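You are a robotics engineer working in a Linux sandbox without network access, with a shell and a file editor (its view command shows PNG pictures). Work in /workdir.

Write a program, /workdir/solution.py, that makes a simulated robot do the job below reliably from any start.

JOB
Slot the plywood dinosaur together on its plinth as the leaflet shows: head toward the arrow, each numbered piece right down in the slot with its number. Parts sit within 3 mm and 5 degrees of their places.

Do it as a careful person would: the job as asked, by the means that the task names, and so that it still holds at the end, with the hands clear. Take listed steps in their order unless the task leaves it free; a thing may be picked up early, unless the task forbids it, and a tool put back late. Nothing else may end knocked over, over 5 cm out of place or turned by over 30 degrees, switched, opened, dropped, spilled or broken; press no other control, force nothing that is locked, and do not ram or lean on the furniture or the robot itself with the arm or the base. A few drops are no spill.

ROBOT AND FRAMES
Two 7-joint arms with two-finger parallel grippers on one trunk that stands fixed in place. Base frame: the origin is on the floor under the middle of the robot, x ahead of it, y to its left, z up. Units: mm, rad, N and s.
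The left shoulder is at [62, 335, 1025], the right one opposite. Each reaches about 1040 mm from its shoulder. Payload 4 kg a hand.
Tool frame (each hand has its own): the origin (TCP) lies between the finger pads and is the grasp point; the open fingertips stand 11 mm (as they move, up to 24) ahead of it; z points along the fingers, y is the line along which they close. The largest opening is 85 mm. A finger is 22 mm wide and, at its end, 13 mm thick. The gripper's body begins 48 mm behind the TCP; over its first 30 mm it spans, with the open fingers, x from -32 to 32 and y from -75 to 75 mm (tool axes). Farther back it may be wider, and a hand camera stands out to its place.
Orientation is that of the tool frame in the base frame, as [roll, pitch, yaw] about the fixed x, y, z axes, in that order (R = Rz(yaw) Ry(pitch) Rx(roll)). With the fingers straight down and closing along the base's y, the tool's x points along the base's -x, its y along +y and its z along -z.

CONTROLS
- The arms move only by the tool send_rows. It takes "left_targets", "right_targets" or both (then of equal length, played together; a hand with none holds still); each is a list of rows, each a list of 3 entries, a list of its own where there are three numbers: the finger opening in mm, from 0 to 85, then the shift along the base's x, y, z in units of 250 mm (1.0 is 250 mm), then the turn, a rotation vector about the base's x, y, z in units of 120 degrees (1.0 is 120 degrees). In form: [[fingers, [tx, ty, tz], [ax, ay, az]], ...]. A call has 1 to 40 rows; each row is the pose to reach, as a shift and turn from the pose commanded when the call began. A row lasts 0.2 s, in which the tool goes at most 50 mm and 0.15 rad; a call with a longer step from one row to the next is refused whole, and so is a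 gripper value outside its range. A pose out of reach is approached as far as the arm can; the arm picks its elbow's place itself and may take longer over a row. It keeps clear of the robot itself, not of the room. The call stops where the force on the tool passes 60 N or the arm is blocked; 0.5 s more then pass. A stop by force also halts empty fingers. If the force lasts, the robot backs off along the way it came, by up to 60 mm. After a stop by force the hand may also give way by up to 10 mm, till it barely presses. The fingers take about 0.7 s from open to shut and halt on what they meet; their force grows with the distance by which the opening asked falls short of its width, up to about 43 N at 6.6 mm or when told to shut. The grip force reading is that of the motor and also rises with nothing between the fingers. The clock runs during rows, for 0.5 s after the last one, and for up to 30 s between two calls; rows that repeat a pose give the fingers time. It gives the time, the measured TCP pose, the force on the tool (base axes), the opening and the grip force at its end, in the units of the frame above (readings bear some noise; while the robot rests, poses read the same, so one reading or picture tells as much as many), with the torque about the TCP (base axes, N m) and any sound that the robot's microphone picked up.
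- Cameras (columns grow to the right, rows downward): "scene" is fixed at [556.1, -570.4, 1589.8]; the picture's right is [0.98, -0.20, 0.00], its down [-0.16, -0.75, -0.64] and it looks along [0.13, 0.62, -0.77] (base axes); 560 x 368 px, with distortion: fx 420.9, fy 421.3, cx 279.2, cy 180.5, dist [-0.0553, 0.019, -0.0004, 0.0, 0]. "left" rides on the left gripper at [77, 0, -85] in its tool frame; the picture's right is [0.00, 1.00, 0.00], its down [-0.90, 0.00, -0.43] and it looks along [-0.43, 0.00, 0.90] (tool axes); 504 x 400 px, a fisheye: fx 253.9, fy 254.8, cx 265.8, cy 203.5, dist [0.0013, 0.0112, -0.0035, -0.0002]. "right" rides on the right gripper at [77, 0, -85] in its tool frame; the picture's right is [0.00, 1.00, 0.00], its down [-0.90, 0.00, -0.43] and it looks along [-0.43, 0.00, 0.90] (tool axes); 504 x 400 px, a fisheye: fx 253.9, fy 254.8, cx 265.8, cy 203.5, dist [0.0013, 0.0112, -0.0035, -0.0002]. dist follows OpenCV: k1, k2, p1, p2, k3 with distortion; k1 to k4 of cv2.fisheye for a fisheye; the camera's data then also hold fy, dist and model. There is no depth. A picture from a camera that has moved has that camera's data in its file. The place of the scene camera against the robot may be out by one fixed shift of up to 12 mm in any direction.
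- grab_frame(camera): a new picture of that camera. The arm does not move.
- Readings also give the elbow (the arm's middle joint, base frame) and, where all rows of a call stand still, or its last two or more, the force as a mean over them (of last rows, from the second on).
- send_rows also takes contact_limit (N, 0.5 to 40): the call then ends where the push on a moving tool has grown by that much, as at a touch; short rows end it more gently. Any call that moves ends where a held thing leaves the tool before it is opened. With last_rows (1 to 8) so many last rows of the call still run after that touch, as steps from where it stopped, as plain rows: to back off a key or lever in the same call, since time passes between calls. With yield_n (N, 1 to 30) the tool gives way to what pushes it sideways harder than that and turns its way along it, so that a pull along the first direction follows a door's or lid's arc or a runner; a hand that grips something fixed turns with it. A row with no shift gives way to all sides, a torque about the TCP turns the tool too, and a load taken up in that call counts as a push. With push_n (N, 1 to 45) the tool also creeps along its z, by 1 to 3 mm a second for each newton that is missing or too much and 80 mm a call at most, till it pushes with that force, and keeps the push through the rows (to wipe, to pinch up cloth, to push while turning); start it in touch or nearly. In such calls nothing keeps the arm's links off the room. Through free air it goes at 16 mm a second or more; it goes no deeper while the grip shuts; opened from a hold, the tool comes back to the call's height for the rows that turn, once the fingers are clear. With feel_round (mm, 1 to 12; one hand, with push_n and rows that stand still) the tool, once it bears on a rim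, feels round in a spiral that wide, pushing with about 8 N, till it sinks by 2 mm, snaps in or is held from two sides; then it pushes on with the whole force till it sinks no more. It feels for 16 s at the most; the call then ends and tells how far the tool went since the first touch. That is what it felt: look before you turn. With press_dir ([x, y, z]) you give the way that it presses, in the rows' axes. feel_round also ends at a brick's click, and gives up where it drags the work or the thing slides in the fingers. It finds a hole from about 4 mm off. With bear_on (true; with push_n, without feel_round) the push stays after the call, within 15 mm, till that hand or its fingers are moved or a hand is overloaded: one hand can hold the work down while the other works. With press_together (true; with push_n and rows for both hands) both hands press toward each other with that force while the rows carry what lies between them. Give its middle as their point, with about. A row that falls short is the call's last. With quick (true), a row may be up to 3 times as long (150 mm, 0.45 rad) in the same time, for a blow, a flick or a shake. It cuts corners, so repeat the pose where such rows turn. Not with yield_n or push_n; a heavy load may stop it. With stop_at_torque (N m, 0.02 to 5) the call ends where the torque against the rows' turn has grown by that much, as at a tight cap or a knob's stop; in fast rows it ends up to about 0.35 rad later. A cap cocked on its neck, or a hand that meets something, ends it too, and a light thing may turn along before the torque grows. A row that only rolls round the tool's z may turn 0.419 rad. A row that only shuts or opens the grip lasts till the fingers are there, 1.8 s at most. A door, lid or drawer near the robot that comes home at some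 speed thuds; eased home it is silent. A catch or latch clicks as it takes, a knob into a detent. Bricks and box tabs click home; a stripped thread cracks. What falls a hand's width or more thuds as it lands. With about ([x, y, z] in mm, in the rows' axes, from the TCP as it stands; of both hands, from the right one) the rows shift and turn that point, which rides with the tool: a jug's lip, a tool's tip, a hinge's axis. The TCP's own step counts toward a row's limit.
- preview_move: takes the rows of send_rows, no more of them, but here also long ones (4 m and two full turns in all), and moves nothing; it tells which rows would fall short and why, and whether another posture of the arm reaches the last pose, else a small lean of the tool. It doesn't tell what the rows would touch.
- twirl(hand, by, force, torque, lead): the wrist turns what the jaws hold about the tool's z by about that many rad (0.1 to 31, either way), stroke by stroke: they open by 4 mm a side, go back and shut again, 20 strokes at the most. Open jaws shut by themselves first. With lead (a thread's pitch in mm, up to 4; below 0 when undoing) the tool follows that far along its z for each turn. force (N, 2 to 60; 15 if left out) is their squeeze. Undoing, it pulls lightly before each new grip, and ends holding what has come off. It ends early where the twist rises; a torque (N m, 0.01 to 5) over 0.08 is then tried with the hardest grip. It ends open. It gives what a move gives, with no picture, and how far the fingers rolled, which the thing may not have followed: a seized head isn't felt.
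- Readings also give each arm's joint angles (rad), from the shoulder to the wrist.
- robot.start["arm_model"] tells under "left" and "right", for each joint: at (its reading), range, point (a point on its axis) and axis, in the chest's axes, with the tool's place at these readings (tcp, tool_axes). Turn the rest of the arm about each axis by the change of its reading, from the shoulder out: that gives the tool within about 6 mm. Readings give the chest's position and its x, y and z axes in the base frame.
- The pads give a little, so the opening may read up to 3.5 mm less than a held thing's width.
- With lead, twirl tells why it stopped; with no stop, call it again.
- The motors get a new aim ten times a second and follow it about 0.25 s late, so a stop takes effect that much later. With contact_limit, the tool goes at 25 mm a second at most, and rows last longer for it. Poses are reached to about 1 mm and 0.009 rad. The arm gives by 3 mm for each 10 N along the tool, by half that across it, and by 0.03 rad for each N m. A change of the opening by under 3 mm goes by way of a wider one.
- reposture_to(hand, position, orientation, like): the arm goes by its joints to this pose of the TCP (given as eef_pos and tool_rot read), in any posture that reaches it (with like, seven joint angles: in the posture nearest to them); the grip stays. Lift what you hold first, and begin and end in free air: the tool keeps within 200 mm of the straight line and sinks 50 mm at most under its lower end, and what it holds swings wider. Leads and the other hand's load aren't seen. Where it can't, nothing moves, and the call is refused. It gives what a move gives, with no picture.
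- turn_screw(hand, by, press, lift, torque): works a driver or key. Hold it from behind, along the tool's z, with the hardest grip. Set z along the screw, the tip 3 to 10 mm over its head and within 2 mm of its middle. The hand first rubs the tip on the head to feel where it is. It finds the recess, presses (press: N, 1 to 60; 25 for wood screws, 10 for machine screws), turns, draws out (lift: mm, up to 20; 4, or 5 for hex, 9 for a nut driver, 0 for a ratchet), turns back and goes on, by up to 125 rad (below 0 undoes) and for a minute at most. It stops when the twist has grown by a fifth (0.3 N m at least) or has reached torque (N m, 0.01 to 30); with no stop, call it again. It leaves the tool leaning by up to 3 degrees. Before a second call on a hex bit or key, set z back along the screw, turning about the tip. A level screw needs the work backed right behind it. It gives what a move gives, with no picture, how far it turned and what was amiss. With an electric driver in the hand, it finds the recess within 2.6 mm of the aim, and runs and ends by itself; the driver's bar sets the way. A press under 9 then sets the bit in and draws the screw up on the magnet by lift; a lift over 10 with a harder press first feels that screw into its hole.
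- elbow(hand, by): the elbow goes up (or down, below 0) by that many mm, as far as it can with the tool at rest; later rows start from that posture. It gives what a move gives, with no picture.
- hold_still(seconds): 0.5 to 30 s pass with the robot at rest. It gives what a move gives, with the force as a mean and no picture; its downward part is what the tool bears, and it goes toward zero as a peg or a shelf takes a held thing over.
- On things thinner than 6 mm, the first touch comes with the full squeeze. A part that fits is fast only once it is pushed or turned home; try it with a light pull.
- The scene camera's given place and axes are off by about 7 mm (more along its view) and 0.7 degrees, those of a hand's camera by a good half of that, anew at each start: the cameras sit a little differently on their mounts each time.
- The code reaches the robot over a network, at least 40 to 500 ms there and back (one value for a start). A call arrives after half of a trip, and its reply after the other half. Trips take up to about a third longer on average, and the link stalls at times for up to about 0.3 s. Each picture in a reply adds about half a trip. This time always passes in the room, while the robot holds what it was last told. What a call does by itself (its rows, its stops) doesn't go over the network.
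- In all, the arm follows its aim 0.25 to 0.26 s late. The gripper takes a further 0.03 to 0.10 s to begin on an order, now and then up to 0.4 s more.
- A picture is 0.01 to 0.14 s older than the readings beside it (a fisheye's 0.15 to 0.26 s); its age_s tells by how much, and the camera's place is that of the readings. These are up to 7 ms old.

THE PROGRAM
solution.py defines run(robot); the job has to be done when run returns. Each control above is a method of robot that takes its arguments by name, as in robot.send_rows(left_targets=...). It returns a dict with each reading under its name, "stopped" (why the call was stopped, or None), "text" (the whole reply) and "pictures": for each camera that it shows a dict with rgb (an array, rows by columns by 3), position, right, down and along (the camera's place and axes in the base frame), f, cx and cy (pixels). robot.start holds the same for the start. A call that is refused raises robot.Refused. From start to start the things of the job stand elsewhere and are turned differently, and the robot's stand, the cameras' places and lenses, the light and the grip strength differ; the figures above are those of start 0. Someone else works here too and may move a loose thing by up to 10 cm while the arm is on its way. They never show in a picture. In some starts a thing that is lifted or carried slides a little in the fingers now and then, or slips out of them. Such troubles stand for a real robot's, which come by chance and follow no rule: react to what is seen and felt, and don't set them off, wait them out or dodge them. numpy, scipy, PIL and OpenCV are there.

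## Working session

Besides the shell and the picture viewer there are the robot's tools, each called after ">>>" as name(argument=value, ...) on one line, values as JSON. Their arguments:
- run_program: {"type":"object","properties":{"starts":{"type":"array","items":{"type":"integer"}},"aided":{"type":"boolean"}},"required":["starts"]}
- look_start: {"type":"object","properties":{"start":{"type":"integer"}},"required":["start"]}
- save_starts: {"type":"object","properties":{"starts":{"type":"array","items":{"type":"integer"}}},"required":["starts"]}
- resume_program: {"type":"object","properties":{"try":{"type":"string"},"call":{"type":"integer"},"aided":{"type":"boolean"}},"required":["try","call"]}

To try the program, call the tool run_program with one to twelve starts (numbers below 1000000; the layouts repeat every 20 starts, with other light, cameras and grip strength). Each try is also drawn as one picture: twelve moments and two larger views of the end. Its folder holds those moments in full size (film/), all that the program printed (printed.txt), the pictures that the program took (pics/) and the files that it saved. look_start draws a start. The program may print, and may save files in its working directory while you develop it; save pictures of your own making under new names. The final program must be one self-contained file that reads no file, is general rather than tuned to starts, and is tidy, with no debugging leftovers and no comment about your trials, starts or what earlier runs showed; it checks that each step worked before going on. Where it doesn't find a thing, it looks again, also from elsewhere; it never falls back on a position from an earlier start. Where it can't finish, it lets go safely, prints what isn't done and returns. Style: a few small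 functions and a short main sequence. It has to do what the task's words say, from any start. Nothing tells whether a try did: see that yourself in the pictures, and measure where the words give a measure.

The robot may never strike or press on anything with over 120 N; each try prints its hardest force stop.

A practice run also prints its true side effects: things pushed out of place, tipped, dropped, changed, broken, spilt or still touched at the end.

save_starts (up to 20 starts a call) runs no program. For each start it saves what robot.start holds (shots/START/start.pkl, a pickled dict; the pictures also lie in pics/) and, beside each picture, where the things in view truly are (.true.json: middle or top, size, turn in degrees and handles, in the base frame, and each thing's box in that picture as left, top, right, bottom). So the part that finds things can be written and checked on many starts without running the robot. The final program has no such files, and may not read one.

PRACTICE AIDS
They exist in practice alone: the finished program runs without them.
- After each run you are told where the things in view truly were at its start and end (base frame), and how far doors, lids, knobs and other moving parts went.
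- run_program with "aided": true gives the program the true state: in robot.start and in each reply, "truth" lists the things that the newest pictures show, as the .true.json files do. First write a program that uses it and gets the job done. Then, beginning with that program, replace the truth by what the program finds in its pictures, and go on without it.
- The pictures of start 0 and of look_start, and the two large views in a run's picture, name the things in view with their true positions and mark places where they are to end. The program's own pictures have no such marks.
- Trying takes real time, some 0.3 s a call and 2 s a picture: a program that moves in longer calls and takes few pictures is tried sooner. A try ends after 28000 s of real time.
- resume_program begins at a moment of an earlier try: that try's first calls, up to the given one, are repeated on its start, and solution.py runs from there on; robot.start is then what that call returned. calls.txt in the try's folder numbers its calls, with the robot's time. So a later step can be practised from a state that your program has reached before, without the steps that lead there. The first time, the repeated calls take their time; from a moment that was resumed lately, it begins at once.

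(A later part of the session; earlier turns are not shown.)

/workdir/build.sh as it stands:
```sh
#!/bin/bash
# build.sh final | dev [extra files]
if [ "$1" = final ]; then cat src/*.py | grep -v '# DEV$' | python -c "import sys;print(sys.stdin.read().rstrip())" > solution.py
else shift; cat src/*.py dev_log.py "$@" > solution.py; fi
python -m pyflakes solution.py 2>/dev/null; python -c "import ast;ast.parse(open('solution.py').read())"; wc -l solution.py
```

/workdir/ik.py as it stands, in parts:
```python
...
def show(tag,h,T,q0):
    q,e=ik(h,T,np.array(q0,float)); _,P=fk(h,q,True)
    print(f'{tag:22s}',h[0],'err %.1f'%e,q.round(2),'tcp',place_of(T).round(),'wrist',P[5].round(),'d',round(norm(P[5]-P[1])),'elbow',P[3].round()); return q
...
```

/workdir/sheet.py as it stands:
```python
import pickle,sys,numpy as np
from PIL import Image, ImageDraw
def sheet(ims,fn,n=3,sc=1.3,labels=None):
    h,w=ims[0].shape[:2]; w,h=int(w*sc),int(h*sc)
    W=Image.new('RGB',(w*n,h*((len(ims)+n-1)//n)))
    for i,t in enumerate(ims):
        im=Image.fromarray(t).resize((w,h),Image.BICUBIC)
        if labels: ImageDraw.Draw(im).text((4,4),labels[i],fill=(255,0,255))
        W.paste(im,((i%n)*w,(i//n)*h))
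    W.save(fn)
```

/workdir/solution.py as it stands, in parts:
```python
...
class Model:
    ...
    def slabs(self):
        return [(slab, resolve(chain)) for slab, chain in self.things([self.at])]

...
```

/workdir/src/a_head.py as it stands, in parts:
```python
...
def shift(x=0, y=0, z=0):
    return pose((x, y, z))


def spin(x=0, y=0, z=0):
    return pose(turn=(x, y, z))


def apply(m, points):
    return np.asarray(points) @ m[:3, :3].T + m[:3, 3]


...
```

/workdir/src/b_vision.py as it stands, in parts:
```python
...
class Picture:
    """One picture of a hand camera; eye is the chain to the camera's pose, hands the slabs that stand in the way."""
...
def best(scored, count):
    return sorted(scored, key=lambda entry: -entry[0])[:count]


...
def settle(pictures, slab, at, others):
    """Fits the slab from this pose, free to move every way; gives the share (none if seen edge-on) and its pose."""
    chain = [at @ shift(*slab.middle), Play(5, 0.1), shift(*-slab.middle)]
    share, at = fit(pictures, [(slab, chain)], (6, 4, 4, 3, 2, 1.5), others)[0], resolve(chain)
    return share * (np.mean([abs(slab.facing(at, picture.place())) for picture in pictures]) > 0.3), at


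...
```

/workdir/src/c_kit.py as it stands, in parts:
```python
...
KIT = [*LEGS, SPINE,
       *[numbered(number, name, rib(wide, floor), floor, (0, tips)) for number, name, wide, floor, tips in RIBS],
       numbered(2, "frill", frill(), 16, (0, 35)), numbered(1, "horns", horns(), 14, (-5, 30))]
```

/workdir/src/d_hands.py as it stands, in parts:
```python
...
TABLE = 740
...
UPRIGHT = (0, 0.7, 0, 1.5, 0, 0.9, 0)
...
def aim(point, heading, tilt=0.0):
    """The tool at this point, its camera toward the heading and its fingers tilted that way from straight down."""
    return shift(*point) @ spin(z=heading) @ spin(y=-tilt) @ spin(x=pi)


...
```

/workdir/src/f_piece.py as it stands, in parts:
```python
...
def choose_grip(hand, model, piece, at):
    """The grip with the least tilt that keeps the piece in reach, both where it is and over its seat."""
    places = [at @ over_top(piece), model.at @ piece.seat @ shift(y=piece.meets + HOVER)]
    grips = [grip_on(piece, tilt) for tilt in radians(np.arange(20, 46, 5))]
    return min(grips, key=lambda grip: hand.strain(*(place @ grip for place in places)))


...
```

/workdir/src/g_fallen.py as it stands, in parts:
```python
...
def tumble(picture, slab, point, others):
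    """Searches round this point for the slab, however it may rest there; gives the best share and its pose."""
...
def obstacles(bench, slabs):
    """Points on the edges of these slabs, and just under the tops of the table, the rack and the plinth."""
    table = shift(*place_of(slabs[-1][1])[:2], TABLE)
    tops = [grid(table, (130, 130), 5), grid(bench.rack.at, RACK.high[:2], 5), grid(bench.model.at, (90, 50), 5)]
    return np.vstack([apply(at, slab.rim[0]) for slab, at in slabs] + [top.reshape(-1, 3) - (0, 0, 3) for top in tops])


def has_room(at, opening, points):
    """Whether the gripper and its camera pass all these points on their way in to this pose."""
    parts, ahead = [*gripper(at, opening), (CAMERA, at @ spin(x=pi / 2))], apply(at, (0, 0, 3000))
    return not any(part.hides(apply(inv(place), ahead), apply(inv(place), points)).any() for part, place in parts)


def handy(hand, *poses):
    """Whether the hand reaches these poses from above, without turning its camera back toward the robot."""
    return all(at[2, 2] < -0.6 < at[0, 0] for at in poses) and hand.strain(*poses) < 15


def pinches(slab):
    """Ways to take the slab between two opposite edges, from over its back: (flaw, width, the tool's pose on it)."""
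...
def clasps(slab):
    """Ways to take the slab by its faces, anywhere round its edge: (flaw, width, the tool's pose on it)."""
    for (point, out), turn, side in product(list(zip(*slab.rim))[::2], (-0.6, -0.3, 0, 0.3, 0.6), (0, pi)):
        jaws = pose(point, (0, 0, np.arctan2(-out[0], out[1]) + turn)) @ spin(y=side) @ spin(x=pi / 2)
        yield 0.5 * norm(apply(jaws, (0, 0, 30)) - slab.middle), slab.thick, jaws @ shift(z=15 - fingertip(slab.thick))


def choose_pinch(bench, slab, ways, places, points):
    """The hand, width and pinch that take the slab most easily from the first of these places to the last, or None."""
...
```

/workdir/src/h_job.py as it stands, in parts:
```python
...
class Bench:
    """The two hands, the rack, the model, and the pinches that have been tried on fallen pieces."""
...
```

```bash
cd /workdir; grep -v "survey\|guess" runs/040_start232/dev.txt | cut -c1-260 | head -100
```

```text
  0 DROP start text None time_s: 343.8
left_eef_pos: [661.1, -11.7, 1023.5]
left_tool_rot: [-3.108, -0.391, -0.79]
left_ft_force: [0.2, -0.3, -0.2]
left_wrist_torque: [0.0, -0.01, 0.0]
left_grip_width: 6.0
left_finger_force: 41.8
left_joint angles: [0.422, 0.684, -0.115, 1.026, -0.005, 1.051, 0.288]
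left_elbow: [306.6, 227.8, 1351.9]
right_eef_pos: [690.0, -107.7, 1019.4]
right_tool_rot: [2.089, -0.089, 2.84]
right_ft_force: [-0.7, -0.1, 0.4]
right_wrist_torque: [0.0, 0.02, 0.03]
right_grip_width: 26.5
right_finger_force: 0.2
right_joint angles: [0.23, 0.812, 0.567, 1.339, 1.646, -1.464, 0.356]
right_elbow: [361.3, -268.6, 1311.8]
right joints allow a turn about the tool's z of: [3.316, -2.618]
chest position: [-0.2, 0.0, 1024.9]
chest axes: [[1.0, 0.0, 0.0], [0.0, 1.0, 0.0], [0.0, 0.0, 1.0]]
  4    ! heard: thud, thud
  6    ! heard: thud
  8 rack [672. 225. 755.] 0.0
 15 DROP resumed; built 0
 18 plinth 0.63 [630.35 -59.47 758.  ] -138.33
 33 calibrate 0.7 [629.59 -60.75 758.23] [-0.8   0.13 -0.19 -0.25  3.07  4.09]
 51 calibrate 0.7 [629.55 -60.26 758.39] [-0.08  1.06 -1.52 -2.17  3.73 -2.  ]
 55 rack [672. 223. 755.] 0.0
 69 LENS [[0.9999910422338807, 0.001995308464931316, 0.0037328536171159195, -0.08160019564059628], [-0.0020033918874699744, 0.999995653924635, 0.002162996252158791, 1.0556278802003407], [-0.003728521549121241, -0.002170455245197864, 0.9999906935822385, -1.5169
 69 fore legs
 73 rack [672. 223. 755.] 0.0
 91   tumble left 223.0 25 0.31 [535.31 183.89 790.33] [-0.52 -0.4  -0.75]
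103   tumble left 103.0 25 0.29 [534.1  131.54 789.65] [-0.49  0.33 -0.81]
107   tumble left 343.0 25 0.25 [530.93 273.37 778.25] [-0.63  0.21 -0.75]
111   tumble left 463.0 25 0.29 [739.41 516.32 779.71] [0.06 0.41 0.91]
115   tumble left -17.0 25 0.26 [793.63 -14.48 764.66] [ 0.03  0.28 -0.96]
121   tumble right -17.0 25 0.26 [801.58  -3.64 753.83] [ 0.03 -0.13  0.99]
125   tumble right -137.0 25 0.19 [ 536.57 -118.75  774.79] [-0.32 -0.58 -0.75]
129   tumble right -257.0 25 0.25 [ 800.8  -184.1   757.57] [-0.11 -0.05 -0.99]
133   tumble right 103.0 25 0.27 [534.69 145.32 785.13] [0.44 0.35 0.82]
139   tumble left 223.0 85 0.22 [802.71 179.44 781.37] [ 0.97 -0.06  0.24]
143   tumble left 103.0 85 0.27 [633.26  65.42 796.28] [-0.75 -0.57  0.34]
147   tumble left 343.0 85 0.24 [548.25 382.82 774.46] [-0.24  0.16  0.96]
151   tumble left 463.0 85 0.34 [727.25 462.35 750.58] [-0.2   0.32 -0.93]
163   tumble left -17.0 85 0.27 [782.71 -45.39 784.73] [-0.99  0.13 -0.05]
169   tumble right -17.0 85 0.32 [785.93 -37.99 776.31] [ 0.28 -0.36  0.89]
181   tumble right -137.0 85 0.25 [678.12 -88.34 771.42] [-0.55  0.46 -0.69]
185   tumble right -257.0 85 0.19 [ 769.26 -199.43  767.44] [ 0.4  -0.06 -0.91]
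189   tumble right 103.0 85 0.24 [549.82 133.97 778.56] [0.18 0.45 0.87]
193    REFUSED reposture_to it found no way there; nothing moved
195    REFUSED reposture_to it found no way there; nothing moved
197    REFUSED reposture_to it found no way there; nothing moved
199    REFUSED reposture_to it found no way there; nothing moved
201    REFUSED reposture_to it found no way there; nothing moved
205   tumble left 223.0 0 0.25 [710.62 204.46 786.15] [ 0.9   0.16 -0.4 ]
209   tumble left 103.0 0 0.25 [801.27  43.32 762.31] [ 0.31 -0.02  0.95]
213   tumble left 343.0 0 0.21 [715.31 419.62 757.8 ] [-0.    0.09 -1.  ]
217   tumble left 463.0 0 0.23 [657.88 503.28 800.67] [ 0.75  0.58 -0.31]
219    REFUSED reposture_to it found no way there; nothing moved
221    REFUSED reposture_to it found no way there; nothing moved
223    REFUSED reposture_to it found no way there; nothing moved
225    REFUSED reposture_to it found no way there; nothing moved
227    REFUSED reposture_to it found no way there; nothing moved
231   tumble left -17.0 0 0.24 [801.11  -8.11 759.07] [ 0.35 -0.06  0.93]
235    REFUSED reposture_to it found no way there; nothing moved
237    REFUSED reposture_to it found no way there; nothing moved
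239    REFUSED reposture_to it found no way there; nothing moved
241    REFUSED reposture_to it found no way there; nothing moved
243    REFUSED reposture_to it found no way there; nothing moved
247   tumble right -17.0 0 0.28 [766.29 -16.85 780.52] [-0.87 -0.08  0.48]
251   tumble right -137.0 0 0.21 [ 510.73 -124.99  785.66] [ 0.23 -0.73 -0.64]
255   tumble right -257.0 0 0.23 [ 742.57 -215.19  755.77] [ 0.18  0.14 -0.97]
259   tumble right 103.0 0 0.28 [769.29  44.85 779.97] [-0.89 -0.06  0.45]
269   sight [0.58] 0.15 off [-6.93  3.02 -0.39] [ 0.41 -0.02 -6.37] model [0.19 0.54 0.  ]
271   FOUND perched? 0.16 [675.48 -15.66 803.89] [-1.94 14.05 -2.83] ('true', [224.0, 387.0, 32.0], 92)
273   sight [0.58] 0.14 off [-0.45  1.53 -0.26] [ 0.31 -0.02 -1.67] model [0.06 0.43 0.04]
273 TROUBLE "the model or the fore legs isn't where it should be") Traceback (most recent call last):
  File "solution.py", line 1330, in insist
    try: return step(bench, *arguments)
                ~~~~^^^^^^^^^^^^^^^^^^^
  File "solution.py", line 1169, in build_in
    check_seat(hand, model, piece, seat)
    ~~~~~~~~~~^^^^^^^^^^^^^^^^^^^^^^^^^^
  File "solution.py", line 876, in check_seat
    at, seat = sight(hand, model, piece, find_perched(hand, model, piece), 0.02)
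               ~~~~~^^^^^^^^^^^^^^^^^^^^^^^^^^^^^^^^^^^^^^^^^^^^^^^^^^^^^^^^^^^^
  File "solution.py", line 795, in sight
    raise Trouble(f"the model or the {piece.name} isn't where it should be")
<run_path>.Trouble: the model or the fore legs isn't where it should be

273 FAILED
```

View /workdir/runs/040_start232/film.png

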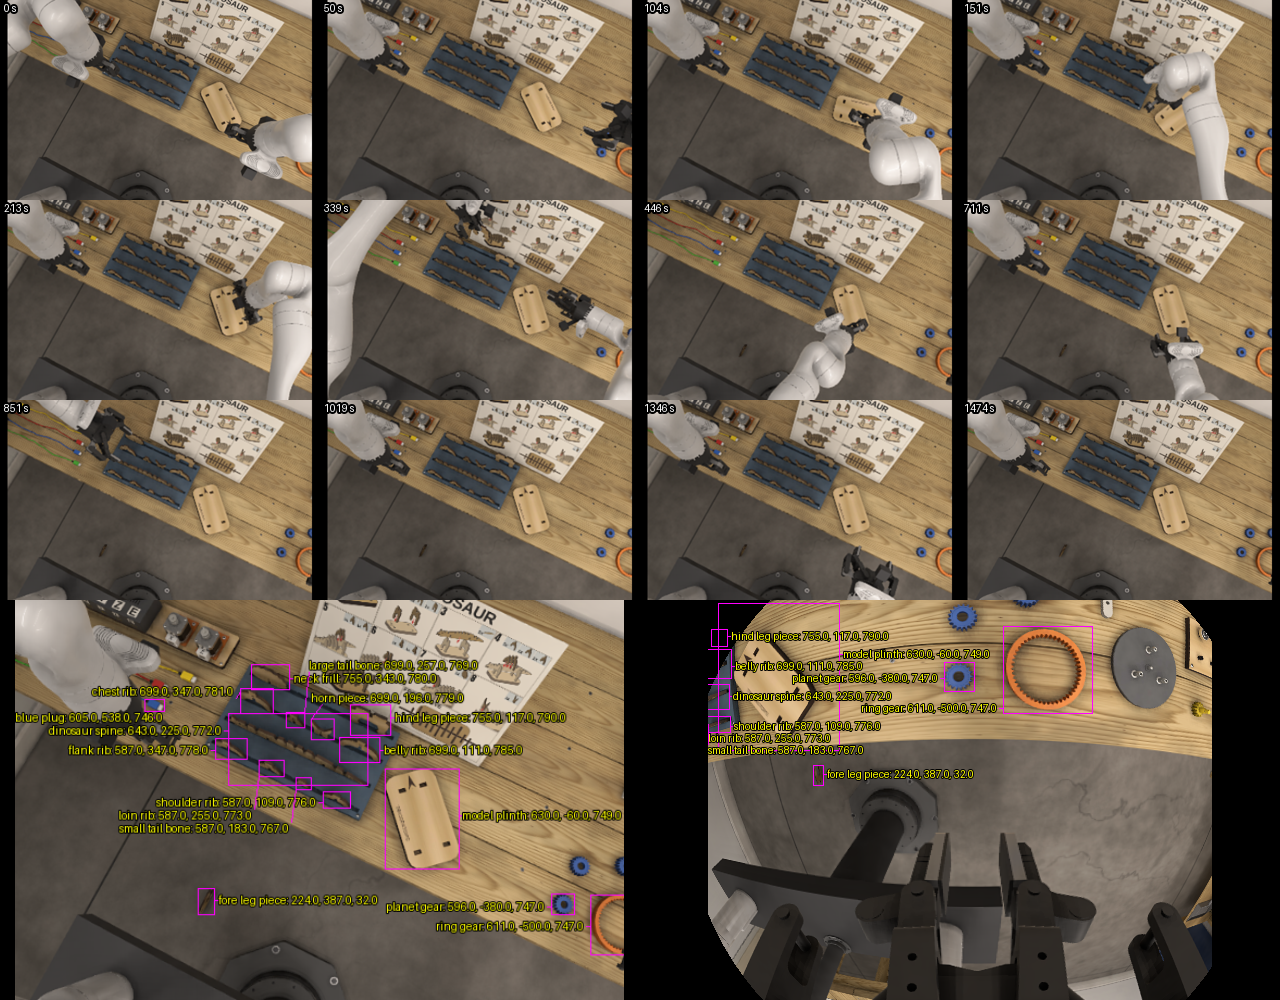

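```bash
cd /workdir && sed -n 250,284p runs/039_start232/calls.txt | tr '\n' ';'; echo; cat ik.py | head -60; cat > x10.py <<'E'
from lib import *
import json
LOG=lambda *a:print(*a)
def load(p):
    d=json.load(open(p+'.json')); d['rgb']=np.array(Image.open(p+'.png').convert('RGB')); return Picture(d,np.eye(4),[])
R='runs/039_start232/pics/'
for f in sorted(glob.glob(R+'[23]*.json')):
    d=json.load(open(f)); print(f[-14:-5],d['position'],d['along'])
E
python x10.py
```

```text
250 713.5 s send_rows;251 716.4 s reposture_to;252 717.4 s send_rows;253 722.3 s reposture_to;254 723.7 s send_rows;255 723.8 s grab_frame;256 751.5 s send_rows;257 754.1 s reposture_to;258 755.5 s send_rows;259 755.6 s grab_frame;260 757.1 s send_rows;261 760.9 s reposture_to;262 762.2 s send_rows;263 762.4 s grab_frame;264 764.3 s send_rows;265 771.7 s reposture_to;266 773.1 s send_rows;267 773.2 s grab_frame;268 776.0 s send_rows;269 779.8 s reposture_to;270 781.1 s send_rows;271 782.1 s send_rows;272 782.9 s send_rows;273 783.7 s send_rows;274 784.5 s send_rows;275 785.3 s send_rows;276 786.3 s send_rows;277 787.1 s send_rows;278 788.7 s send_rows;279 792.0 s reposture_to;280 793.0 s send_rows;281 796.0 s reposture_to;282 797.0 s send_rows;283 797.1 s grab_frame;284 801.5 s reposture_to;
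from lib import *
from scipy.optimize import least_squares
AM=pickle.load(open('/workdir/shots/17/start.pkl','rb'))['arm_model']
def fk(h,q,all=False):
    m=AM[h]; T=shift(z=1025); P=[]
    for k in range(7):
        p=np.array(m['point'][k]); P.append(apply(T,p)); T=T@shift(*p)@spin(*unit(np.array(m['axis'][k]))*(q[k]-m['at'][k]))@shift(*-p)
    E=np.eye(4);E[:3,:3]=np.array(m['tool_axes']).T;E[:3,3]=m['tcp']
    return (T@E,P) if all else T@E
def ik(h,T,q0):
    lo,hi=np.array(AM[h]['range']).T
    def f(q):
        F=fk(h,q); return np.r_[place_of(F)-place_of(T),300*turn_of(F@inv(T)),0.3*(q-q0)]
    r=least_squares(f,np.clip(q0,lo+.01,hi-.01),bounds=(lo,hi)); return r.x,norm(r.fun[:6])
def show(tag,h,T,q0):
    q,e=ik(h,T,np.array(q0,float)); _,P=fk(h,q,True)
    print(f'{tag:22s}',h[0],'err %.1f'%e,q.round(2),'tcp',place_of(T).round(),'wrist',P[5].round(),'d',round(norm(P[5]-P[1])),'elbow',P[3].round()); return q
if __name__=='__main__':
  np.set_printoptions(suppress=True,linewidth=200)
  d=radians
  for c in (75,225):
    print('c',c)
    M=shift(620,c-281,758)@spin(z=d(228))
    QL=[0.1,0.8,-0.1,1.3,0,1.0,1.3]; QR=[0,0.8,0,1.3,0,1.0,-0.6]
    show('rackfind','left',aim((557,200,994),0,d(20)),[0,.5,0,1.5,0,1,-.3])
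    show('plinthfind','right',aim((557,-230,994),0,d(20)),QR)
    for y in (-110,0,110): show('survey','left',view((660,c+y,770),250,0,d(35),d(90)),QL)
    for x in (109,0,-109):
      show('watch','right',view(apply(M,(x,0,85)),180,d(68),d(60),d(-90)),[0.5,0.3,0,2.2,0,-0.5,0])
      show('insert','left',M@crosswise(x,130)@spin(z=d(20))@spin(x=pi/2),QL)
    show('watchspine','left',view(apply(M,(0,0,85)),230,d(-42),d(55),d(90)),[0,.3,0,2.2,0,-.5,1.5])
    show('watchspine0','left',view(apply(M,(0,0,85)),250,d(-42),d(50),0),[0,.3,0,2.2,0,-.5,0])
    show('spinepick','right',aim((643,c-14,791),d(90),d(35)),QR)
    show('spineup','right',aim((643,c-14,900),d(90),d(35)),QR)
    show('spineput','right',aim(apply(M,(14,0,130)),d(48),d(35)),QR)
    for h in (-120,-60,0,60,120,180): show('drag%d'%h,'right',aim((650,c-300,770),d(h)),QR)
211_right [603.2, -96.3, 1124.9] [-0.093, -0.0045, -0.9957]
/216_left [614.3, 228.3, 944.1] [0.6212, 0.2659, -0.7372]
/221_left [603.4, 199.7, 1126.1] [-0.0956, -0.0023, -0.9954]
/225_left [474.9, 334.1, 948.5] [0.6182, 0.2671, -0.7393]
/227_left [475.2, 224.3, 948.6] [0.6187, 0.2672, -0.7388]
/229_left [473.2, 115.0, 949.3] [0.6184, 0.2674, -0.7389]
/232_left [588.2, 115.7, 949.1] [0.618, 0.2671, -0.7394]
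/234_left [587.1, 223.1, 948.3] [0.6207, 0.2652, -0.7378]
/236_left [586.1, 332.9, 949.2] [0.6212, 0.2662, -0.7371]
/240_left [614.9, 228.0, 944.5] [0.6207, 0.2671, -0.7371]
/245_left [521.5, 279.4, 1022.9] [0.1501, -0.0697, -0.9862]
/250_left [522.4, 161.0, 1021.1] [0.1499, -0.0706, -0.9861]
/255_left [522.2, 400.4, 1021.4] [0.1487, -0.0705, -0.9864]
/260_left [522.1, 521.4, 1021.3] [0.1492, -0.0684, -0.9864]
/265_left [520.4, 41.2, 1021.8] [0.1524, -0.0717, -0.9857]
272_right [519.8, -70.8, 1020.3] [0.1519, 0.073, -0.9857]
277_right [522.3, -191.2, 1021.6] [0.156, 0.0691, -0.9853]
282_right [520.4, -308.7, 1020.3] [0.1509, 0.0668, -0.9862]
286_right [521.1, 49.8, 1022.1] [0.1498, 0.0665, -0.9865]
291_right [508.1, 104.9, 1019.9] [0.1645, -0.0018, -0.9863]
295_right [564.1, -2.0, 1019.7] [0.0973, 0.1369, -0.9858]
/301_left [623.1, 418.4, 1018.0] [0.027, -0.3325, -0.9427]
/306_left [542.5, 395.0, 1019.1] [0.1622, -0.2928, -0.9424]
/310_left [693.1, 393.8, 1015.2] [0.1663, -0.2425, -0.9558]
/314_left [519.7, 180.6, 1019.7] [-0.2679, 0.0018, -0.9635]
331_right [602.9, -96.3, 1125.8] [-0.0947, -0.0016, -0.9955]
/336_left [614.1, 227.1, 943.3] [0.6231, 0.2663, -0.7354]
/340_left [602.7, 199.7, 1126.0] [-0.0954, 0.0015, -0.9954]
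/344_left [475.3, 334.1, 948.8] [0.6161, 0.2683, -0.7406]
/346_left [474.2, 222.4, 949.2] [0.6212, 0.2714, -0.7351]
/348_left [475.0, 112.1, 947.7] [0.6208, 0.2676, -0.7369]
/351_left [589.0, 114.0, 948.6] [0.6199, 0.2673, -0.7377]
/353_left [587.0, 223.6, 949.5] [0.6206, 0.2671, -0.7372]
/355_left [586.4, 334.7, 949.3] [0.6156, 0.2655, -0.7421]
/359_left [613.6, 228.1, 945.9] [0.6201, 0.2658, -0.7381]
/363_left [521.9, 278.7, 1021.8] [0.1495, -0.0744, -0.986]
/368_left [521.4, 159.7, 1021.1] [0.148, -0.0735, -0.9863]
/372_left [520.9, 397.9, 1023.0] [0.1569, -0.0747, -0.9847]
/377_left [521.9, 518.2, 1021.2] [0.1484, -0.0669, -0.9867]
/381_left [520.4, 40.4, 1022.2] [0.1517, -0.0704, -0.9859]
388_right [521.9, -71.3, 1021.6] [0.1499, 0.07, -0.9863]
392_right [521.8, -190.9, 1020.9] [0.1553, 0.068, -0.9855]
397_right [520.8, -311.0, 1021.3] [0.1499, 0.0674, -0.9864]
```

```bash
cd /workdir && cat > x10.py <<'E'
from ik import *
import json, lib
lib.LOG=LOG=lambda *a:print(*a)
def load(p):
    d=json.load(open(p+'.json')); d['rgb']=np.array(Image.open(p+'.png').convert('RGB')); return Picture(d,np.eye(4),[])
R='runs/039_start232/pics/'
class Rb: start=pickle.load(open('shots/17/start.pkl','rb'))
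b=Bench(Rb); b.rack.at=shift(671,225,755); b.model.at=shift(622,-61,758)@spin(z=radians(-136))
xy=[(755,229),(755,117),(643,225),(587,109),(699,347),(699,111),(587,347),(587,255),(699,257),(587,183),(755,343),(700,193)]
for p,(x,y) in zip(KIT,xy): b.rack.spots[p]=shift(x,y,746)@spin(z=-pi/2)@spin(x=pi/2)
piece=KIT[0]
others=b.model.slabs()+[(p.slab,b.rack.spots[p]) for p in KIT[1:]]
pics=[load(R+f) for f in ('301_left','306_left','310_left')]
try: found=pickle.load(open('f232.pkl','rb'))
except Exception:
    sh,at=best([tumble(pics[0],piece.slab,(x,223,TABLE),others[1:]) for x in (670,780)],1)[0]
    sh,found=settle(pics,piece.slab,at,others[1:]); print(sh); pickle.dump(found,open('f232.pkl','wb'))
print(found,apply(found,piece.slab.middle))
at=found if found[2,2]<0 else found@spin(y=pi)
points=obstacles(b,[*others[1:],(piece.slab,at)])
if __name__=='__main__':
  for op,a in product((26.,12.),(found,found@spin(y=pi))):
    g=choose_grip(b.left,b.model,piece,a); print('standing',op,(a@g)[:3,2],(a@g)[0,0],handy(b.left,a@g),has_room(a@g,op,points))
  goal=aim((506+5+piece.slab.balance,180,TABLE+3),-pi/2)
  for k in range(5):
    c=choose_pinch(b,piece.slab,pinches(piece.slab),[at,goal],points)
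    h,w,p=c
    for z in (0,-80): show('z%d'%z,h.name,at@p@shift(z=z),UPRIGHT)
  print('anyhow'); b.pinches=[]
  for k in range(5):
    c=choose_pinch(b,piece.slab,[*pinches(piece.slab),*clasps(piece.slab)],[at],points)
    h,w,p=c
    for z in (0,-80): show('z%d'%z,h.name,at@p@shift(z=z),UPRIGHT)
E
python x10.py
```

```text
0.8354252209315296
[[  0.01  -0.73   0.68 757.49]
 [  1.     0.02   0.01 210.7 ]
 [ -0.02   0.68   0.73 754.76]
 [  0.     0.     0.     1.  ]] [725.72 211.44 784.46]
standing 26.0 [ 0.69  0.33 -0.65] -0.24294873534074815 True False
standing 26.0 [ 0.68 -0.36 -0.64] -0.25664028015100143 True False
standing 12.0 [ 0.69  0.33 -0.65] -0.24294873534074815 True False
standing 12.0 [ 0.68 -0.36 -0.64] -0.25664028015100143 True False
  pinch left 46.0 [-0.25 -0.01 -0.97] [ 0.   -0.48  0.88] [-0.   89.42  5.85] 14.388875554042443
z0                     l err 0.0 [ 0.16  1.3  -0.    0.29 -0.05  1.8  -0.15] tcp [693. 212. 832.] wrist [ 771.  217. 1132.] d 727 elbow [ 461.  272. 1138.]
z-80                   l err 19.3 [ 0.18  1.3   1.54  0.03 -1.59  2.04 -0.16] tcp [713. 214. 909.] wrist [ 764.  223. 1208.] d 735 elbow [ 463.  268. 1131.]
  pinch left 46.0 [-0.25 -0.01 -0.97] [ 0.   -0.48  0.88] [-0.   89.42  5.85] 14.388875554042443
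z0                     l err 0.0 [ 0.16  1.3  -0.    0.29 -0.05  1.8  -0.15] tcp [693. 212. 832.] wrist [ 771.  217. 1132.] d 727 elbow [ 461.  272. 1138.]
z-80                   l err 19.3 [ 0.18  1.3   1.54  0.03 -1.59  2.04 -0.16] tcp [713. 214. 909.] wrist [ 764.  223. 1208.] d 735 elbow [ 463.  268. 1131.]
  pinch left 46.0 [-0.25 -0.01 -0.97] [ 0.   -0.48  0.88] [-0.   89.42  5.85] 14.388875554042443
z0                     l err 0.0 [ 0.16  1.3  -0.    0.29 -0.05  1.8  -0.15] tcp [693. 212. 832.] wrist [ 771.  217. 1132.] d 727 elbow [ 461.  272. 1138.]
z-80                   l err 19.3 [ 0.18  1.3   1.54  0.03 -1.59  2.04 -0.16] tcp [713. 214. 909.] wrist [ 764.  223. 1208.] d 735 elbow [ 463.  268. 1131.]
  pinch left 46.0 [-0.25 -0.01 -0.97] [ 0.   -0.48  0.88] [-0.   89.42  5.85] 14.388875554042443
z0                     l err 0.0 [ 0.16  1.3  -0.    0.29 -0.05  1.8  -0.15] tcp [693. 212. 832.] wrist [ 771.  217. 1132.] d 727 elbow [ 461.  272. 1138.]
z-80                   l err 19.3 [ 0.18  1.3   1.54  0.03 -1.59  2.04 -0.16] tcp [713. 214. 909.] wrist [ 764.  223. 1208.] d 735 elbow [ 463.  268. 1131.]
  pinch left 46.0 [-0.25 -0.01 -0.97] [ 0.   -0.48  0.88] [-0.   89.42  5.85] 14.388875554042443
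z0                     l err 0.0 [ 0.16  1.3  -0.    0.29 -0.05  1.8  -0.15] tcp [693. 212. 832.] wrist [ 771.  217. 1132.] d 727 elbow [ 461.  272. 1138.]
z-80                   l err 19.3 [ 0.18  1.3   1.54  0.03 -1.59  2.04 -0.16] tcp [713. 214. 909.] wrist [ 764.  223. 1208.] d 735 elbow [ 463.  268. 1131.]
anyhow
  pinch left 6.0 [ 0.73 -0.02 -0.68] [ 0. -1. -0.] [17.51 75.22 -0.  ] 0
z0                     l err 0.0 [ 0.16  0.81 -0.22  1.95 -0.67 -0.53 -1.08] tcp [687. 195. 821.] wrist [ 461.  200. 1032.] d 422 elbow [ 360.  287. 1317.]
z-80                   l err 0.0 [ 0.23  0.61 -0.18  2.12 -0.73 -0.5  -1.1 ] tcp [629. 196. 875.] wrist [ 403.  202. 1087.] d 372 elbow [ 295.  282. 1371.]
  pinch left 6.0 [ 0.73 -0.02 -0.68] [ 0. -1.  0.] [-17.51  75.22   0.  ] 0
z0                     l err 0.0 [ 0.58  0.83  0.51  2.    0.27 -0.44  0.91] tcp [687. 230. 820.] wrist [ 461.  235. 1032.] d 411 elbow [ 326.  165. 1306.]
z-80                   l err 0.0 [ 0.67  0.64  0.56  2.17  0.24 -0.4   0.97] tcp [629. 231. 875.] wrist [ 403.  237. 1086.] d 359 elbow [ 263.  179. 1361.]
  pinch left 6.0 [ 0.72 -0.14 -0.68] [ 0.12 -0.99  0.  ] [-22.94  60.14   0.  ] 0
z0                     l err 0.0 [ 0.32  0.83  0.3   1.97  0.4  -0.52  0.97] tcp [699. 237. 810.] wrist [ 474.  280. 1019.] d 416 elbow [ 358.  236. 1308.]
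z-80                   l err 0.0 [ 0.31  0.63  0.28  2.16  0.39 -0.51  1.04] tcp [641. 248. 864.] wrist [ 416.  290. 1073.] d 361 elbow [ 300.  258. 1363.]
  pinch left 46.0 [-0.25 -0.01 -0.97] [ 0.   -0.48  0.88] [-0.   89.42  5.85] 14.388875554042443
z0                     l err 0.0 [ 0.16  1.3  -0.    0.29 -0.05  1.8  -0.15] tcp [693. 212. 832.] wrist [ 771.  217. 1132.] d 727 elbow [ 461.  272. 1138.]
z-80                   l err 19.3 [ 0.18  1.3   1.54  0.03 -1.59  2.04 -0.16] tcp [713. 214. 909.] wrist [ 764.  223. 1208.] d 735 elbow [ 463.  268. 1131.]
  pinch left 6.0 [ 0.73 -0.02 -0.68] [ 0. -1. -0.] [17.51 75.22 -0.  ] 0
z0                     l err 0.0 [ 0.16  0.81 -0.22  1.95 -0.67 -0.53 -1.08] tcp [687. 195. 821.] wrist [ 461.  200. 1032.] d 422 elbow [ 360.  287. 1317.]
z-80                   l err 0.0 [ 0.23  0.61 -0.18  2.12 -0.73 -0.5  -1.1 ] tcp [629. 196. 875.] wrist [ 403.  202. 1087.] d 372 elbow [ 295.  282. 1371.]
```

```bash
cd /workdir && cat dev_slip.py mkdrop.sh; python - <<'E'
import json,glob
prev=None
for f in sorted(glob.glob('runs/039_start235/pics/*.json')):
    d=json.load(open(f)); n=f.split('/')[-1][:-5]
    if int(n[:3])>120: print(n,[round(x) for x in d['position']],end='; ')
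E
```

```text
_carry = carry
RNG = [None]; DONE = set(); FORCE = [False]
def carry(hand, seat):
    k = len(BENCH[0].model.built) + len(SKIPPED)
    rng = RNG[0]; skip = k in DONE or rng.random() > (PDROP if k > 2 else PLEGS if k < 2 else 0)
    DONE.add(k)
    if skip: return _carry(hand, seat)
    up = hand.leaned(raised(hand.told @ inv(hand.hold), CARRY) @ hand.hold); over = hand.leaned(raised(seat, CARRY) @ hand.hold)
    u = rng.uniform(*URANGE)
    if u < 1: hand.go(between(hand.told, up, u))
    elif u < 2: hand.go(up); hand.go(between(up, over, u - 1))
    else: hand.go(up); hand.go(over); hand.go(between(over, seat @ shift(y=KIT[k].meets + 10) @ hand.hold, u - 2))
    FORCE[0] = rng.random() < PFORCE
    LOG('DROP', KIT[k].name, u, place_of(hand.at), FORCE[0])
    if u > 2:
        hand.go(hand.told @ inv(hand.hold) @ pose((rng.normal(0, 1), 0, rng.choice([-1, 1]) * rng.uniform(2, 8))) @ hand.hold)
    hand.grip(14); hand.grip(0)
    raise Trouble('')
PFORCE, PDROP, PLEGS, URANGE = 0, 0.7, 0.3, (2.6, 3)
_standing, _lying, _tip, _tumble = take_standing, take_lying, take_anyhow, tumble
def take_standing(*a): return not FORCE[0] and _standing(*a)
def take_lying(*a): return not FORCE[0] and _lying(*a)
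def take_anyhow(*a):
    FORCE[0] = False
    return _tip(*a)
def tumble(picture, slab, point, others):
    t = TRUE(slab)
    if t is None or max(abs(np.subtract(t[1], point)[:2])) > 100: return 0, shift(*point)
    return _tumble(picture, slab, point, others)
BENCH = [None]; SKIPPED = []
def _run(robot):
    RNG[0] = np.random.default_rng(int(robot.start['pictures']['scene']['rgb'].sum()))
    BENCH[0] = bench = Bench(robot)
    bench.missing = lambda: [p for p in KIT if p not in bench.model.built and p not in SKIPPED]
    insist(bench, set_up)
    LOG('LENS', bench.left.lens.tolist(), bench.right.lens.tolist())
    for piece in KIT:
        bench.pinches = []
        try: insist(bench, build_in, piece)
        except Trouble:
            robot.grab_frame(camera='scene'); LOG('FAILED', piece.name, TRUE(piece.slab)); SKIPPED.append(piece); bench.clear()
            if len(SKIPPED) > 1 or bench.left.holds() or KIT.index(piece) < 3: return
    print([p.name for p in SKIPPED])

_fallen = find_fallen
def find_fallen(bench, slab, others):
    RB[0].grab_frame(camera='scene')
    t = TRUE(slab)
    if t is not None and t[1][2] > 812 or (t is not None and t[2] < 10 and norm(np.subtract(t[1], place_of(bench.model.at))[:2]) < 80): return None
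    return _fallen(bench, slab, others)
./build.sh dev dev_slip.py
sed -i 's/for attempt in range(6):/for attempt in range(3):/; s/^            print(f"Trouble: {trouble}.")$//' solution.py
121_left [510, -169, 958]; 125_left [539, -84, 958]; 130_left [603, 201, 1125]; 135_left [475, 235, 949]; 137_left [473, 123, 949]; 139_left [475, 15, 951]; 142_left [587, 15, 948]; 144_left [586, 124, 947]; 146_left [587, 235, 948]; 151_left [615, 129, 945]; 166_left [677, -127, 987]; 167_right [604, -261, 877]; 169_left [678, -127, 955]; 170_right [604, -260, 877]; 177_left [678, -128, 1000]; 178_right [604, -261, 877]; 182_left [616, 18, 944]; 194_left [572, -201, 986]; 195_right [515, -350, 876]; 197_left [572, -201, 958]; 199_right [515, -350, 876]; 205_left [571, -203, 1005]; 206_right [515, -350, 876]; 210_left [502, 128, 943]; 228_right [649, -140, 1023]; 229_left [492, -34, 995]; 231_right [650, -142, 991]; 233_left [492, -34, 995]; 244_right [650, -139, 1018]; 245_left [492, -34, 995]; 250_left [447, 8, 945]; 265_left [676, -161, 1036]; 266_right [585, -275, 947]; 268_left [677, -158, 1006]; 269_right [585, -275, 947]; 280_left [678, -161, 1027]; 281_right [585, -275, 947]; 285_left [560, 248, 945]; 297_left [663, -176, 1038]; 298_right [571, -290, 940]; 300_left [663, -175, 1008]; 301_right [571, -290, 940]; 311_left [663, -175, 1030]; 312_right [571, -290, 940]; 317_left [556, 12, 942]; 328_left [649, -191, 1040]; 329_right [558, -306, 934]; 332_left [649, -191, 1022]; 333_right [558, -306, 934]; 345_left [648, -189, 1046]; 346_right [558, -306, 934]; 350_left [447, 248, 944]; 362_left [633, -206, 1038]; 363_right [542, -321, 944]; 365_left [635, -205, 1007]; 366_right [542, -321, 944]; 377_left [631, -204, 1031]; 378_right [542, -321, 944]; 382_left [446, 156, 944]; 394_left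 [619, -219, 1035]; 395_right [527, -335, 953]; 397_left [620, -219, 1004]; 398_right [527, -335, 953]; 407_left [617, -219, 1026]; 408_right [527, -335, 953]; 412_left [559, 158, 943]; 425_left [587, -253, 1030]; 426_right [497, -367, 954]; 428_left [589, -251, 1003]; 429_right [497, -368, 954]; 439_left [586, -250, 1019]; 440_right [497, -367, 954]; 444_left [447, 84, 945]; 455_left [573, -267, 1021]; 456_right [482, -382, 947]; 459_left [572, -267, 988]; 460_right [482, -382, 947]; 470_left [570, -265, 1008]; 471_right [482, -382, 947]; 475_left [616, 243, 945]; 494_right [602, -164, 1126]; 500_left [615, 244, 943]; 504_left [603, 202, 1126]; 508_left [476, 234, 949]; 510_left [475, 123, 950]; 512_left [477, 13, 949]; 514_left [588, 15, 948]; 516_left [588, 124, 948]; 518_left [588, 234, 949]; 522_left [615, 241, 947]; 527_left [521, 180, 1021]; 531_left [520, 60, 1020]; 536_left [524, 300, 1021]; 540_left [509, 244, 1020]; 544_left [565, 350, 1022]; 549_left [519, 179, 1021]; 560_left [512, 216, 889]; 585_left [675, -88, 1053]; 586_right [622, -244, 957]; 588_left [676, -88, 1021]; 589_right [622, -244, 957]; 601_left [678, -86, 1051]; 602_right [622, -244, 957]; 604_left [677, -87, 1022]; 605_right [622, -244, 957]; 617_left [677, -88, 1060]; 618_right [622, -244, 957]; 619_left [677, -88, 1060]; 620_right [622, -244, 957]; 621_left [677, -88, 1060]; 622_right [622, -244, 957]; 630_left [715, -124, 1037]; 631_right [622, -244, 957]; 632_left [715, -124, 1037]; 633_right [622, -244, 957]; 638_left [559, 97, 945]; 650_left [724, -104, 1031]; 651_right [638, -226, 954]; 653_left [722, -104, 1003]; 654_right [638, -226, 954]; 664_left [724, -104, 1045]; 665_right [638, -226, 954]; 675_right [651, -298, 1012]; 681_right [507, -230, 1012]; 687_left [525, -70, 1011]; 
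```

```bash
cd /workdir && python - <<'E'
from PIL import Image
fs=['475_left','500_left','540_left','560_left','586_right','602_right','618_right','622_right','633_right']
W=Image.new('RGB',(504*3+0,400*3))
for i,f in enumerate(fs): W.paste(Image.open(f'runs/039_start235/pics/{f}.png'),(504*(i%3),400*(i//3)))
W.save('v/t.png')
E
```

```text
(no output)
```

View /workdir/v/t.png

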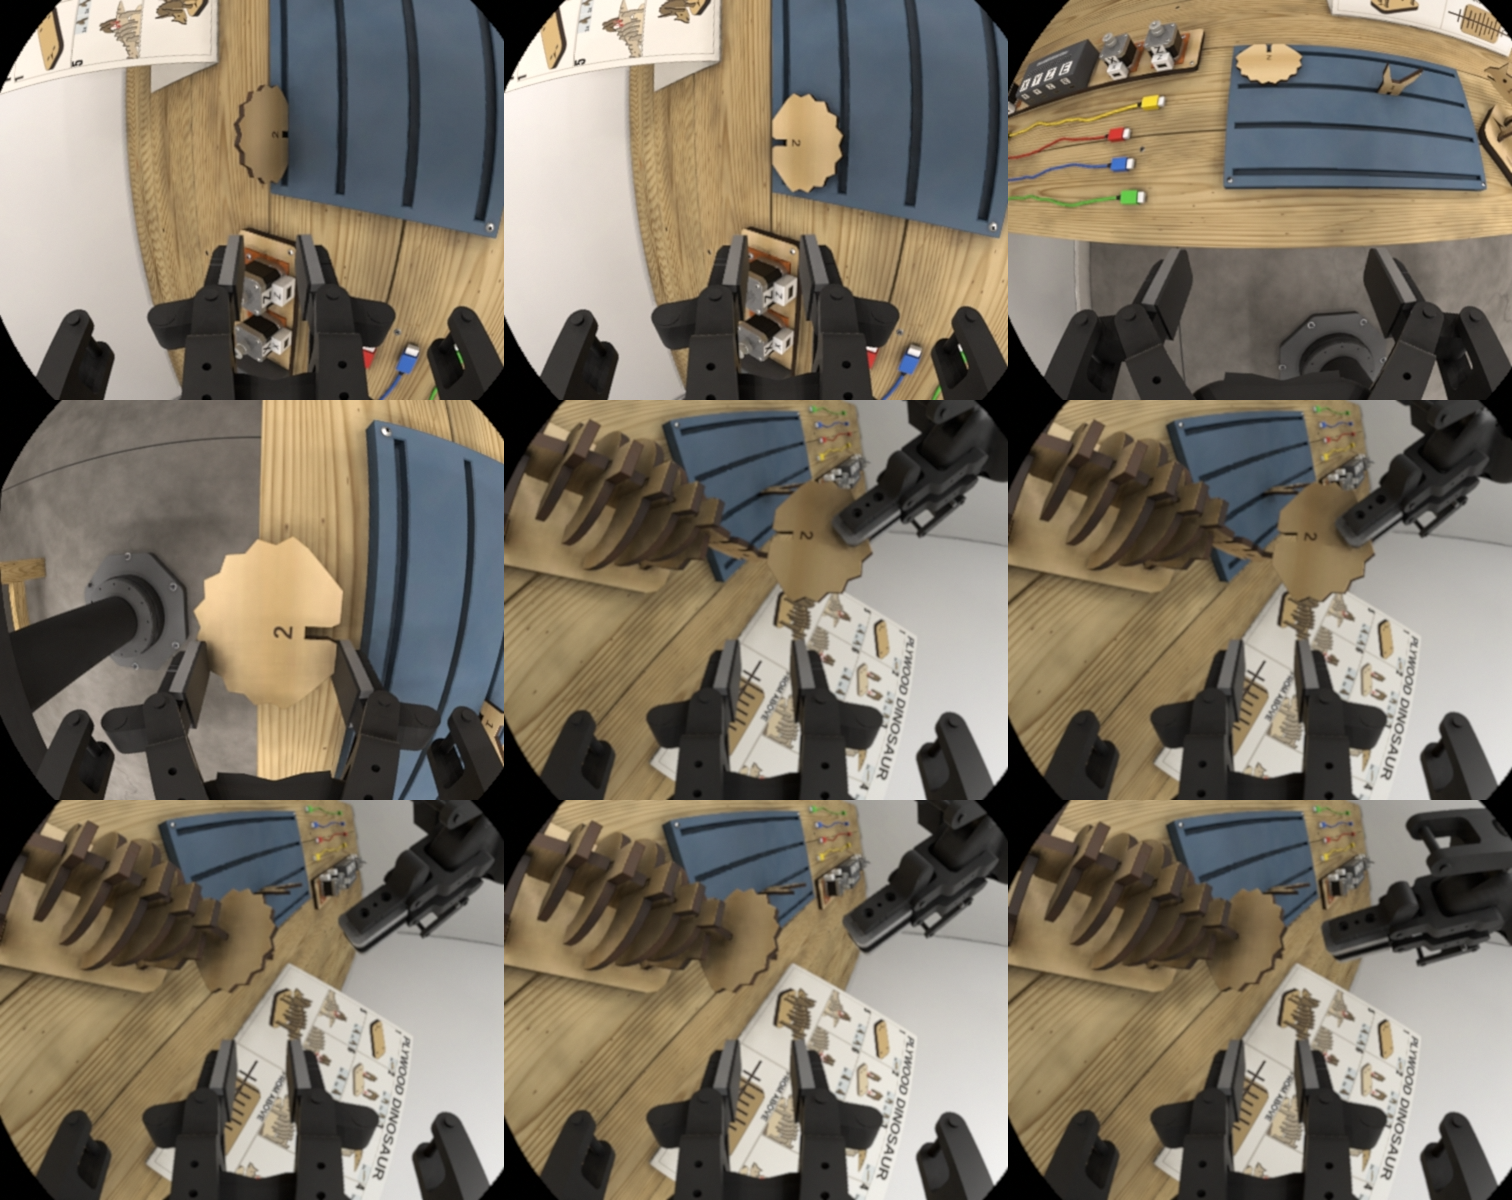

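```bash
cd /workdir && grep -il "left the\|slipped\|leaves\|gone" runs/*/dev.txt | head -40; grep -h "STOP" runs/*/dev.txt | sed 's/.*STOP//; s/row [0-9]*//' | cut -c1-110 | sort | uniq -c | sort -rn | head; grep -l "Trouble" runs/*/printed.txt | tr '\n' ' '
```

```text
runs/012_start0/dev.txt
runs/012_start1/dev.txt
runs/013_start14/dev.txt
runs/013_start3/dev.txt
runs/013_start5/dev.txt
runs/014_start16/dev.txt
runs/014_start20/dev.txt
runs/014_start3/dev.txt
runs/014_start45/dev.txt
runs/014_start5/dev.txt
runs/015_start101/dev.txt
runs/015_start102/dev.txt
runs/016_start103/dev.txt
runs/016_start106/dev.txt
runs/016_start110/dev.txt
runs/016_start114/dev.txt
runs/016_start120/dev.txt
runs/018_start121/dev.txt
runs/018_start141/dev.txt
runs/023_start0/dev.txt
runs/023_start1/dev.txt
runs/023_start2/dev.txt
runs/024_start0/dev.txt
runs/024_start1/dev.txt
runs/025_start5/dev.txt
runs/026_start8/dev.txt
runs/027_start10/dev.txt
runs/028_start28/dev.txt
runs/028_start30/dev.txt
runs/032_start42/dev.txt
runs/032_start43/dev.txt
runs/033_start45/dev.txt
runs/034_start50/dev.txt
    362  stopped in  (right hand): the force on the tool changed by as much as was asked; the commanded pose now l
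     40  stopped in  (right hand): the held thing left the tool; the commanded pose is now the measured one
     29  stopped in  (left hand): the force on the tool changed by as much as was asked; the commanded pose now li
      6  stopped in  (left hand): the held thing left the tool; the commanded pose is now the measured one
      4  stopped in  (right hand): the arm was blocked (hand on the other arm); the commanded pose is now the meas
      2  stopped in  (left hand): the force on the tool changed by as much as was asked; the commanded pose now l
      1  stopped in  (right hand): the force on the tool changed by as much as was asked; the commanded pose now 
      1  stopped in  (left hand): the force on the tool passed its limit at 67 N (the readings are from after the 
      1  stopped in  (left hand): the arm was blocked (hand on the other arm); the commanded pose is now the measu
runs/007_start17/printed.txt runs/010_start0/printed.txt runs/010_start1/printed.txt runs/010_start2/printed.txt runs/010_start8/printed.txt runs/010_start9/printed.txt runs/012_start2/printed.txt runs/013_start12/printed.txt runs/014_start12/printed.txt runs/014_start25/printed.txt runs/015_start101/printed.txt runs/015_start25/printed.txt runs/016_start104/printed.txt runs/017_start1/printed.txt runs/017_start3/printed.txt runs/017_start4/printed.txt runs/017_start6/printed.txt runs/017_start8/printed.txt runs/023_start0/printed.txt runs/023_start1/printed.txt runs/023_start2/printed.txt runs/024_start0/printed.txt runs/024_start1/printed.txt runs/024_start2/printed.txt runs/029_start2/printed.txt runs/029_start4/printed.txt runs/030_start205/printed.txt runs/030_start208/printed.txt runs/031_start205/printed.txt runs/035_start218/printed.txt runs/036_start51/printed.txt runs/036_start52/printed.txt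 runs/036_start53/printed.txt runs/039_start232/printed.txt runs/039_start235/printed.txt 
```

```bash
cd /workdir && for f in $(grep -l "left hand): the held thing" runs/*/dev.txt); do echo == $f; grep -B3 -A1 "left hand): the held thing" $f | cut -c1-150; done; for r in 030_start205 030_start208; do cat runs/$r/printed.txt | head -3; done; grep -h -B1 "right hand): the held thing" runs/016*/dev.txt | cut -c1-120 | head
```

```text
== runs/013_start5/dev.txt
302 belly rib (5)
306   stands 0.87 [699.07  10.6  746.3 ]
312   picked belly rib (5) 6.0 [ 0.01  0.43 -0.14] [ 0. 20.  0.]
315    STOP stopped in row 1 (left hand): the held thing left the tool; the commanded pose is now the measured one
315 TROUBLE the left hand was stopped on its way
== runs/023_start2/dev.txt
471   tumble 0 70 10 0.85 [724.26 319.15 773.19] [-0.03  0.5  -0.86]
479   FOUND? 0.84 [725.8  318.83 772.05] [-0.    0.49 -0.87] ('true', [726.0, 319.0, 771.0], 62)
483   pinch left 16.0 edge 506.0 [ 0.06 -0.   -1.  ] [ 0.   -0.43  0.9 ] 0
490    STOP stopped in row 2 (left hand): the held thing left the tool; the commanded pose is now the measured one
490   pinched 0.2 [-0.83 -0.8  -0.64] [-0.6, 0.0, -1.0]
== runs/028_start30/dev.txt
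487   pinch left 11.03 edge 507.0 [ 0.    0.28 -0.96] [0.02 0.25 0.97] [-24.43   1.41  -0.29] 0
493   pinched 12.5 [-0.04 -0.01  0.07] [-0.1, 0.3, -0.9]
494    ! heard: thud
494    STOP stopped in row 4 (left hand): the held thing left the tool; the commanded pose is now the measured one
494 TROUBLE 'the left hand was stopped on its way')
== runs/032_start42/dev.txt
1158 flank rib (6)
1162   stands 0.93 [586.75 347.06 746.16]
1168   picked flank rib (6) 5.9 [-0.57 -0.12 -0.42] [ 0. 20.  0.]
1171    STOP stopped in row 11 (left hand): the held thing left the tool; the commanded pose is now the measured one
1171 TROUBLE 'the left hand was stopped on its way')
== runs/034_start50/dev.txt
294 chest rib (4)
298   stands 0.82 [698.17 246.41 746.58]
304   picked chest rib (4) 6.2 [0.21 0.55 0.89] [ 0. 20.  0.]
307    STOP stopped in row 1 (left hand): the held thing left the tool; the commanded pose is now the measured one
307 TROUBLE 'the left hand was stopped on its way')
--
364   FOUND? 0.85 [667.86 243.69 759.14] [ 0.   -0.02 -1.  ] ('true', [668.0, 244.0, 758.0], 90)
368   pinch left 16.1 [ 0.02 -0.   -1.  ] [0. 0. 1.] [-0.9  70.12 -0.26] 0
374   pinched 16.0 [-0.11 -0.94 -0.57] [-0.1, 0.7, -0.1]
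375    STOP stopped in row 6 (left hand): the held thing left the tool; the commanded pose is now the measured one
375 TROUBLE 'the left hand was stopped on its way')
Trouble: the left hand was stopped on its way.
Trouble: the fallen piece lies where the fingers can't get hold of it.
Trouble: the fallen piece lies where the fingers can't get hold of it.
Trouble: the left hand was stopped on its way.
Trouble: the fallen piece lies where the fingers can't get hold of it.
Trouble: the fallen piece lies where the fingers can't get hold of it.
 33    STOP stopped in row 6 (right hand): the force on the tool changed by as much as was asked; the commanded pose now
 36    STOP stopped in row 3 (right hand): the held thing left the tool; the commanded pose is now the measured one
--
 34    STOP stopped in row 6 (right hand): the force on the tool changed by as much as was asked; the commanded pose now
 37    STOP stopped in row 3 (right hand): the held thing left the tool; the commanded pose is now the measured one
--
 34    STOP stopped in row 6 (right hand): the force on the tool changed by as much as was asked; the commanded pose now
 37    STOP stopped in row 3 (right hand): the held thing left the tool; the commanded pose is now the measured one
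--
 79    STOP stopped in row 7 (right hand): the force on the tool changed by as much as was asked; the commanded pose now
```

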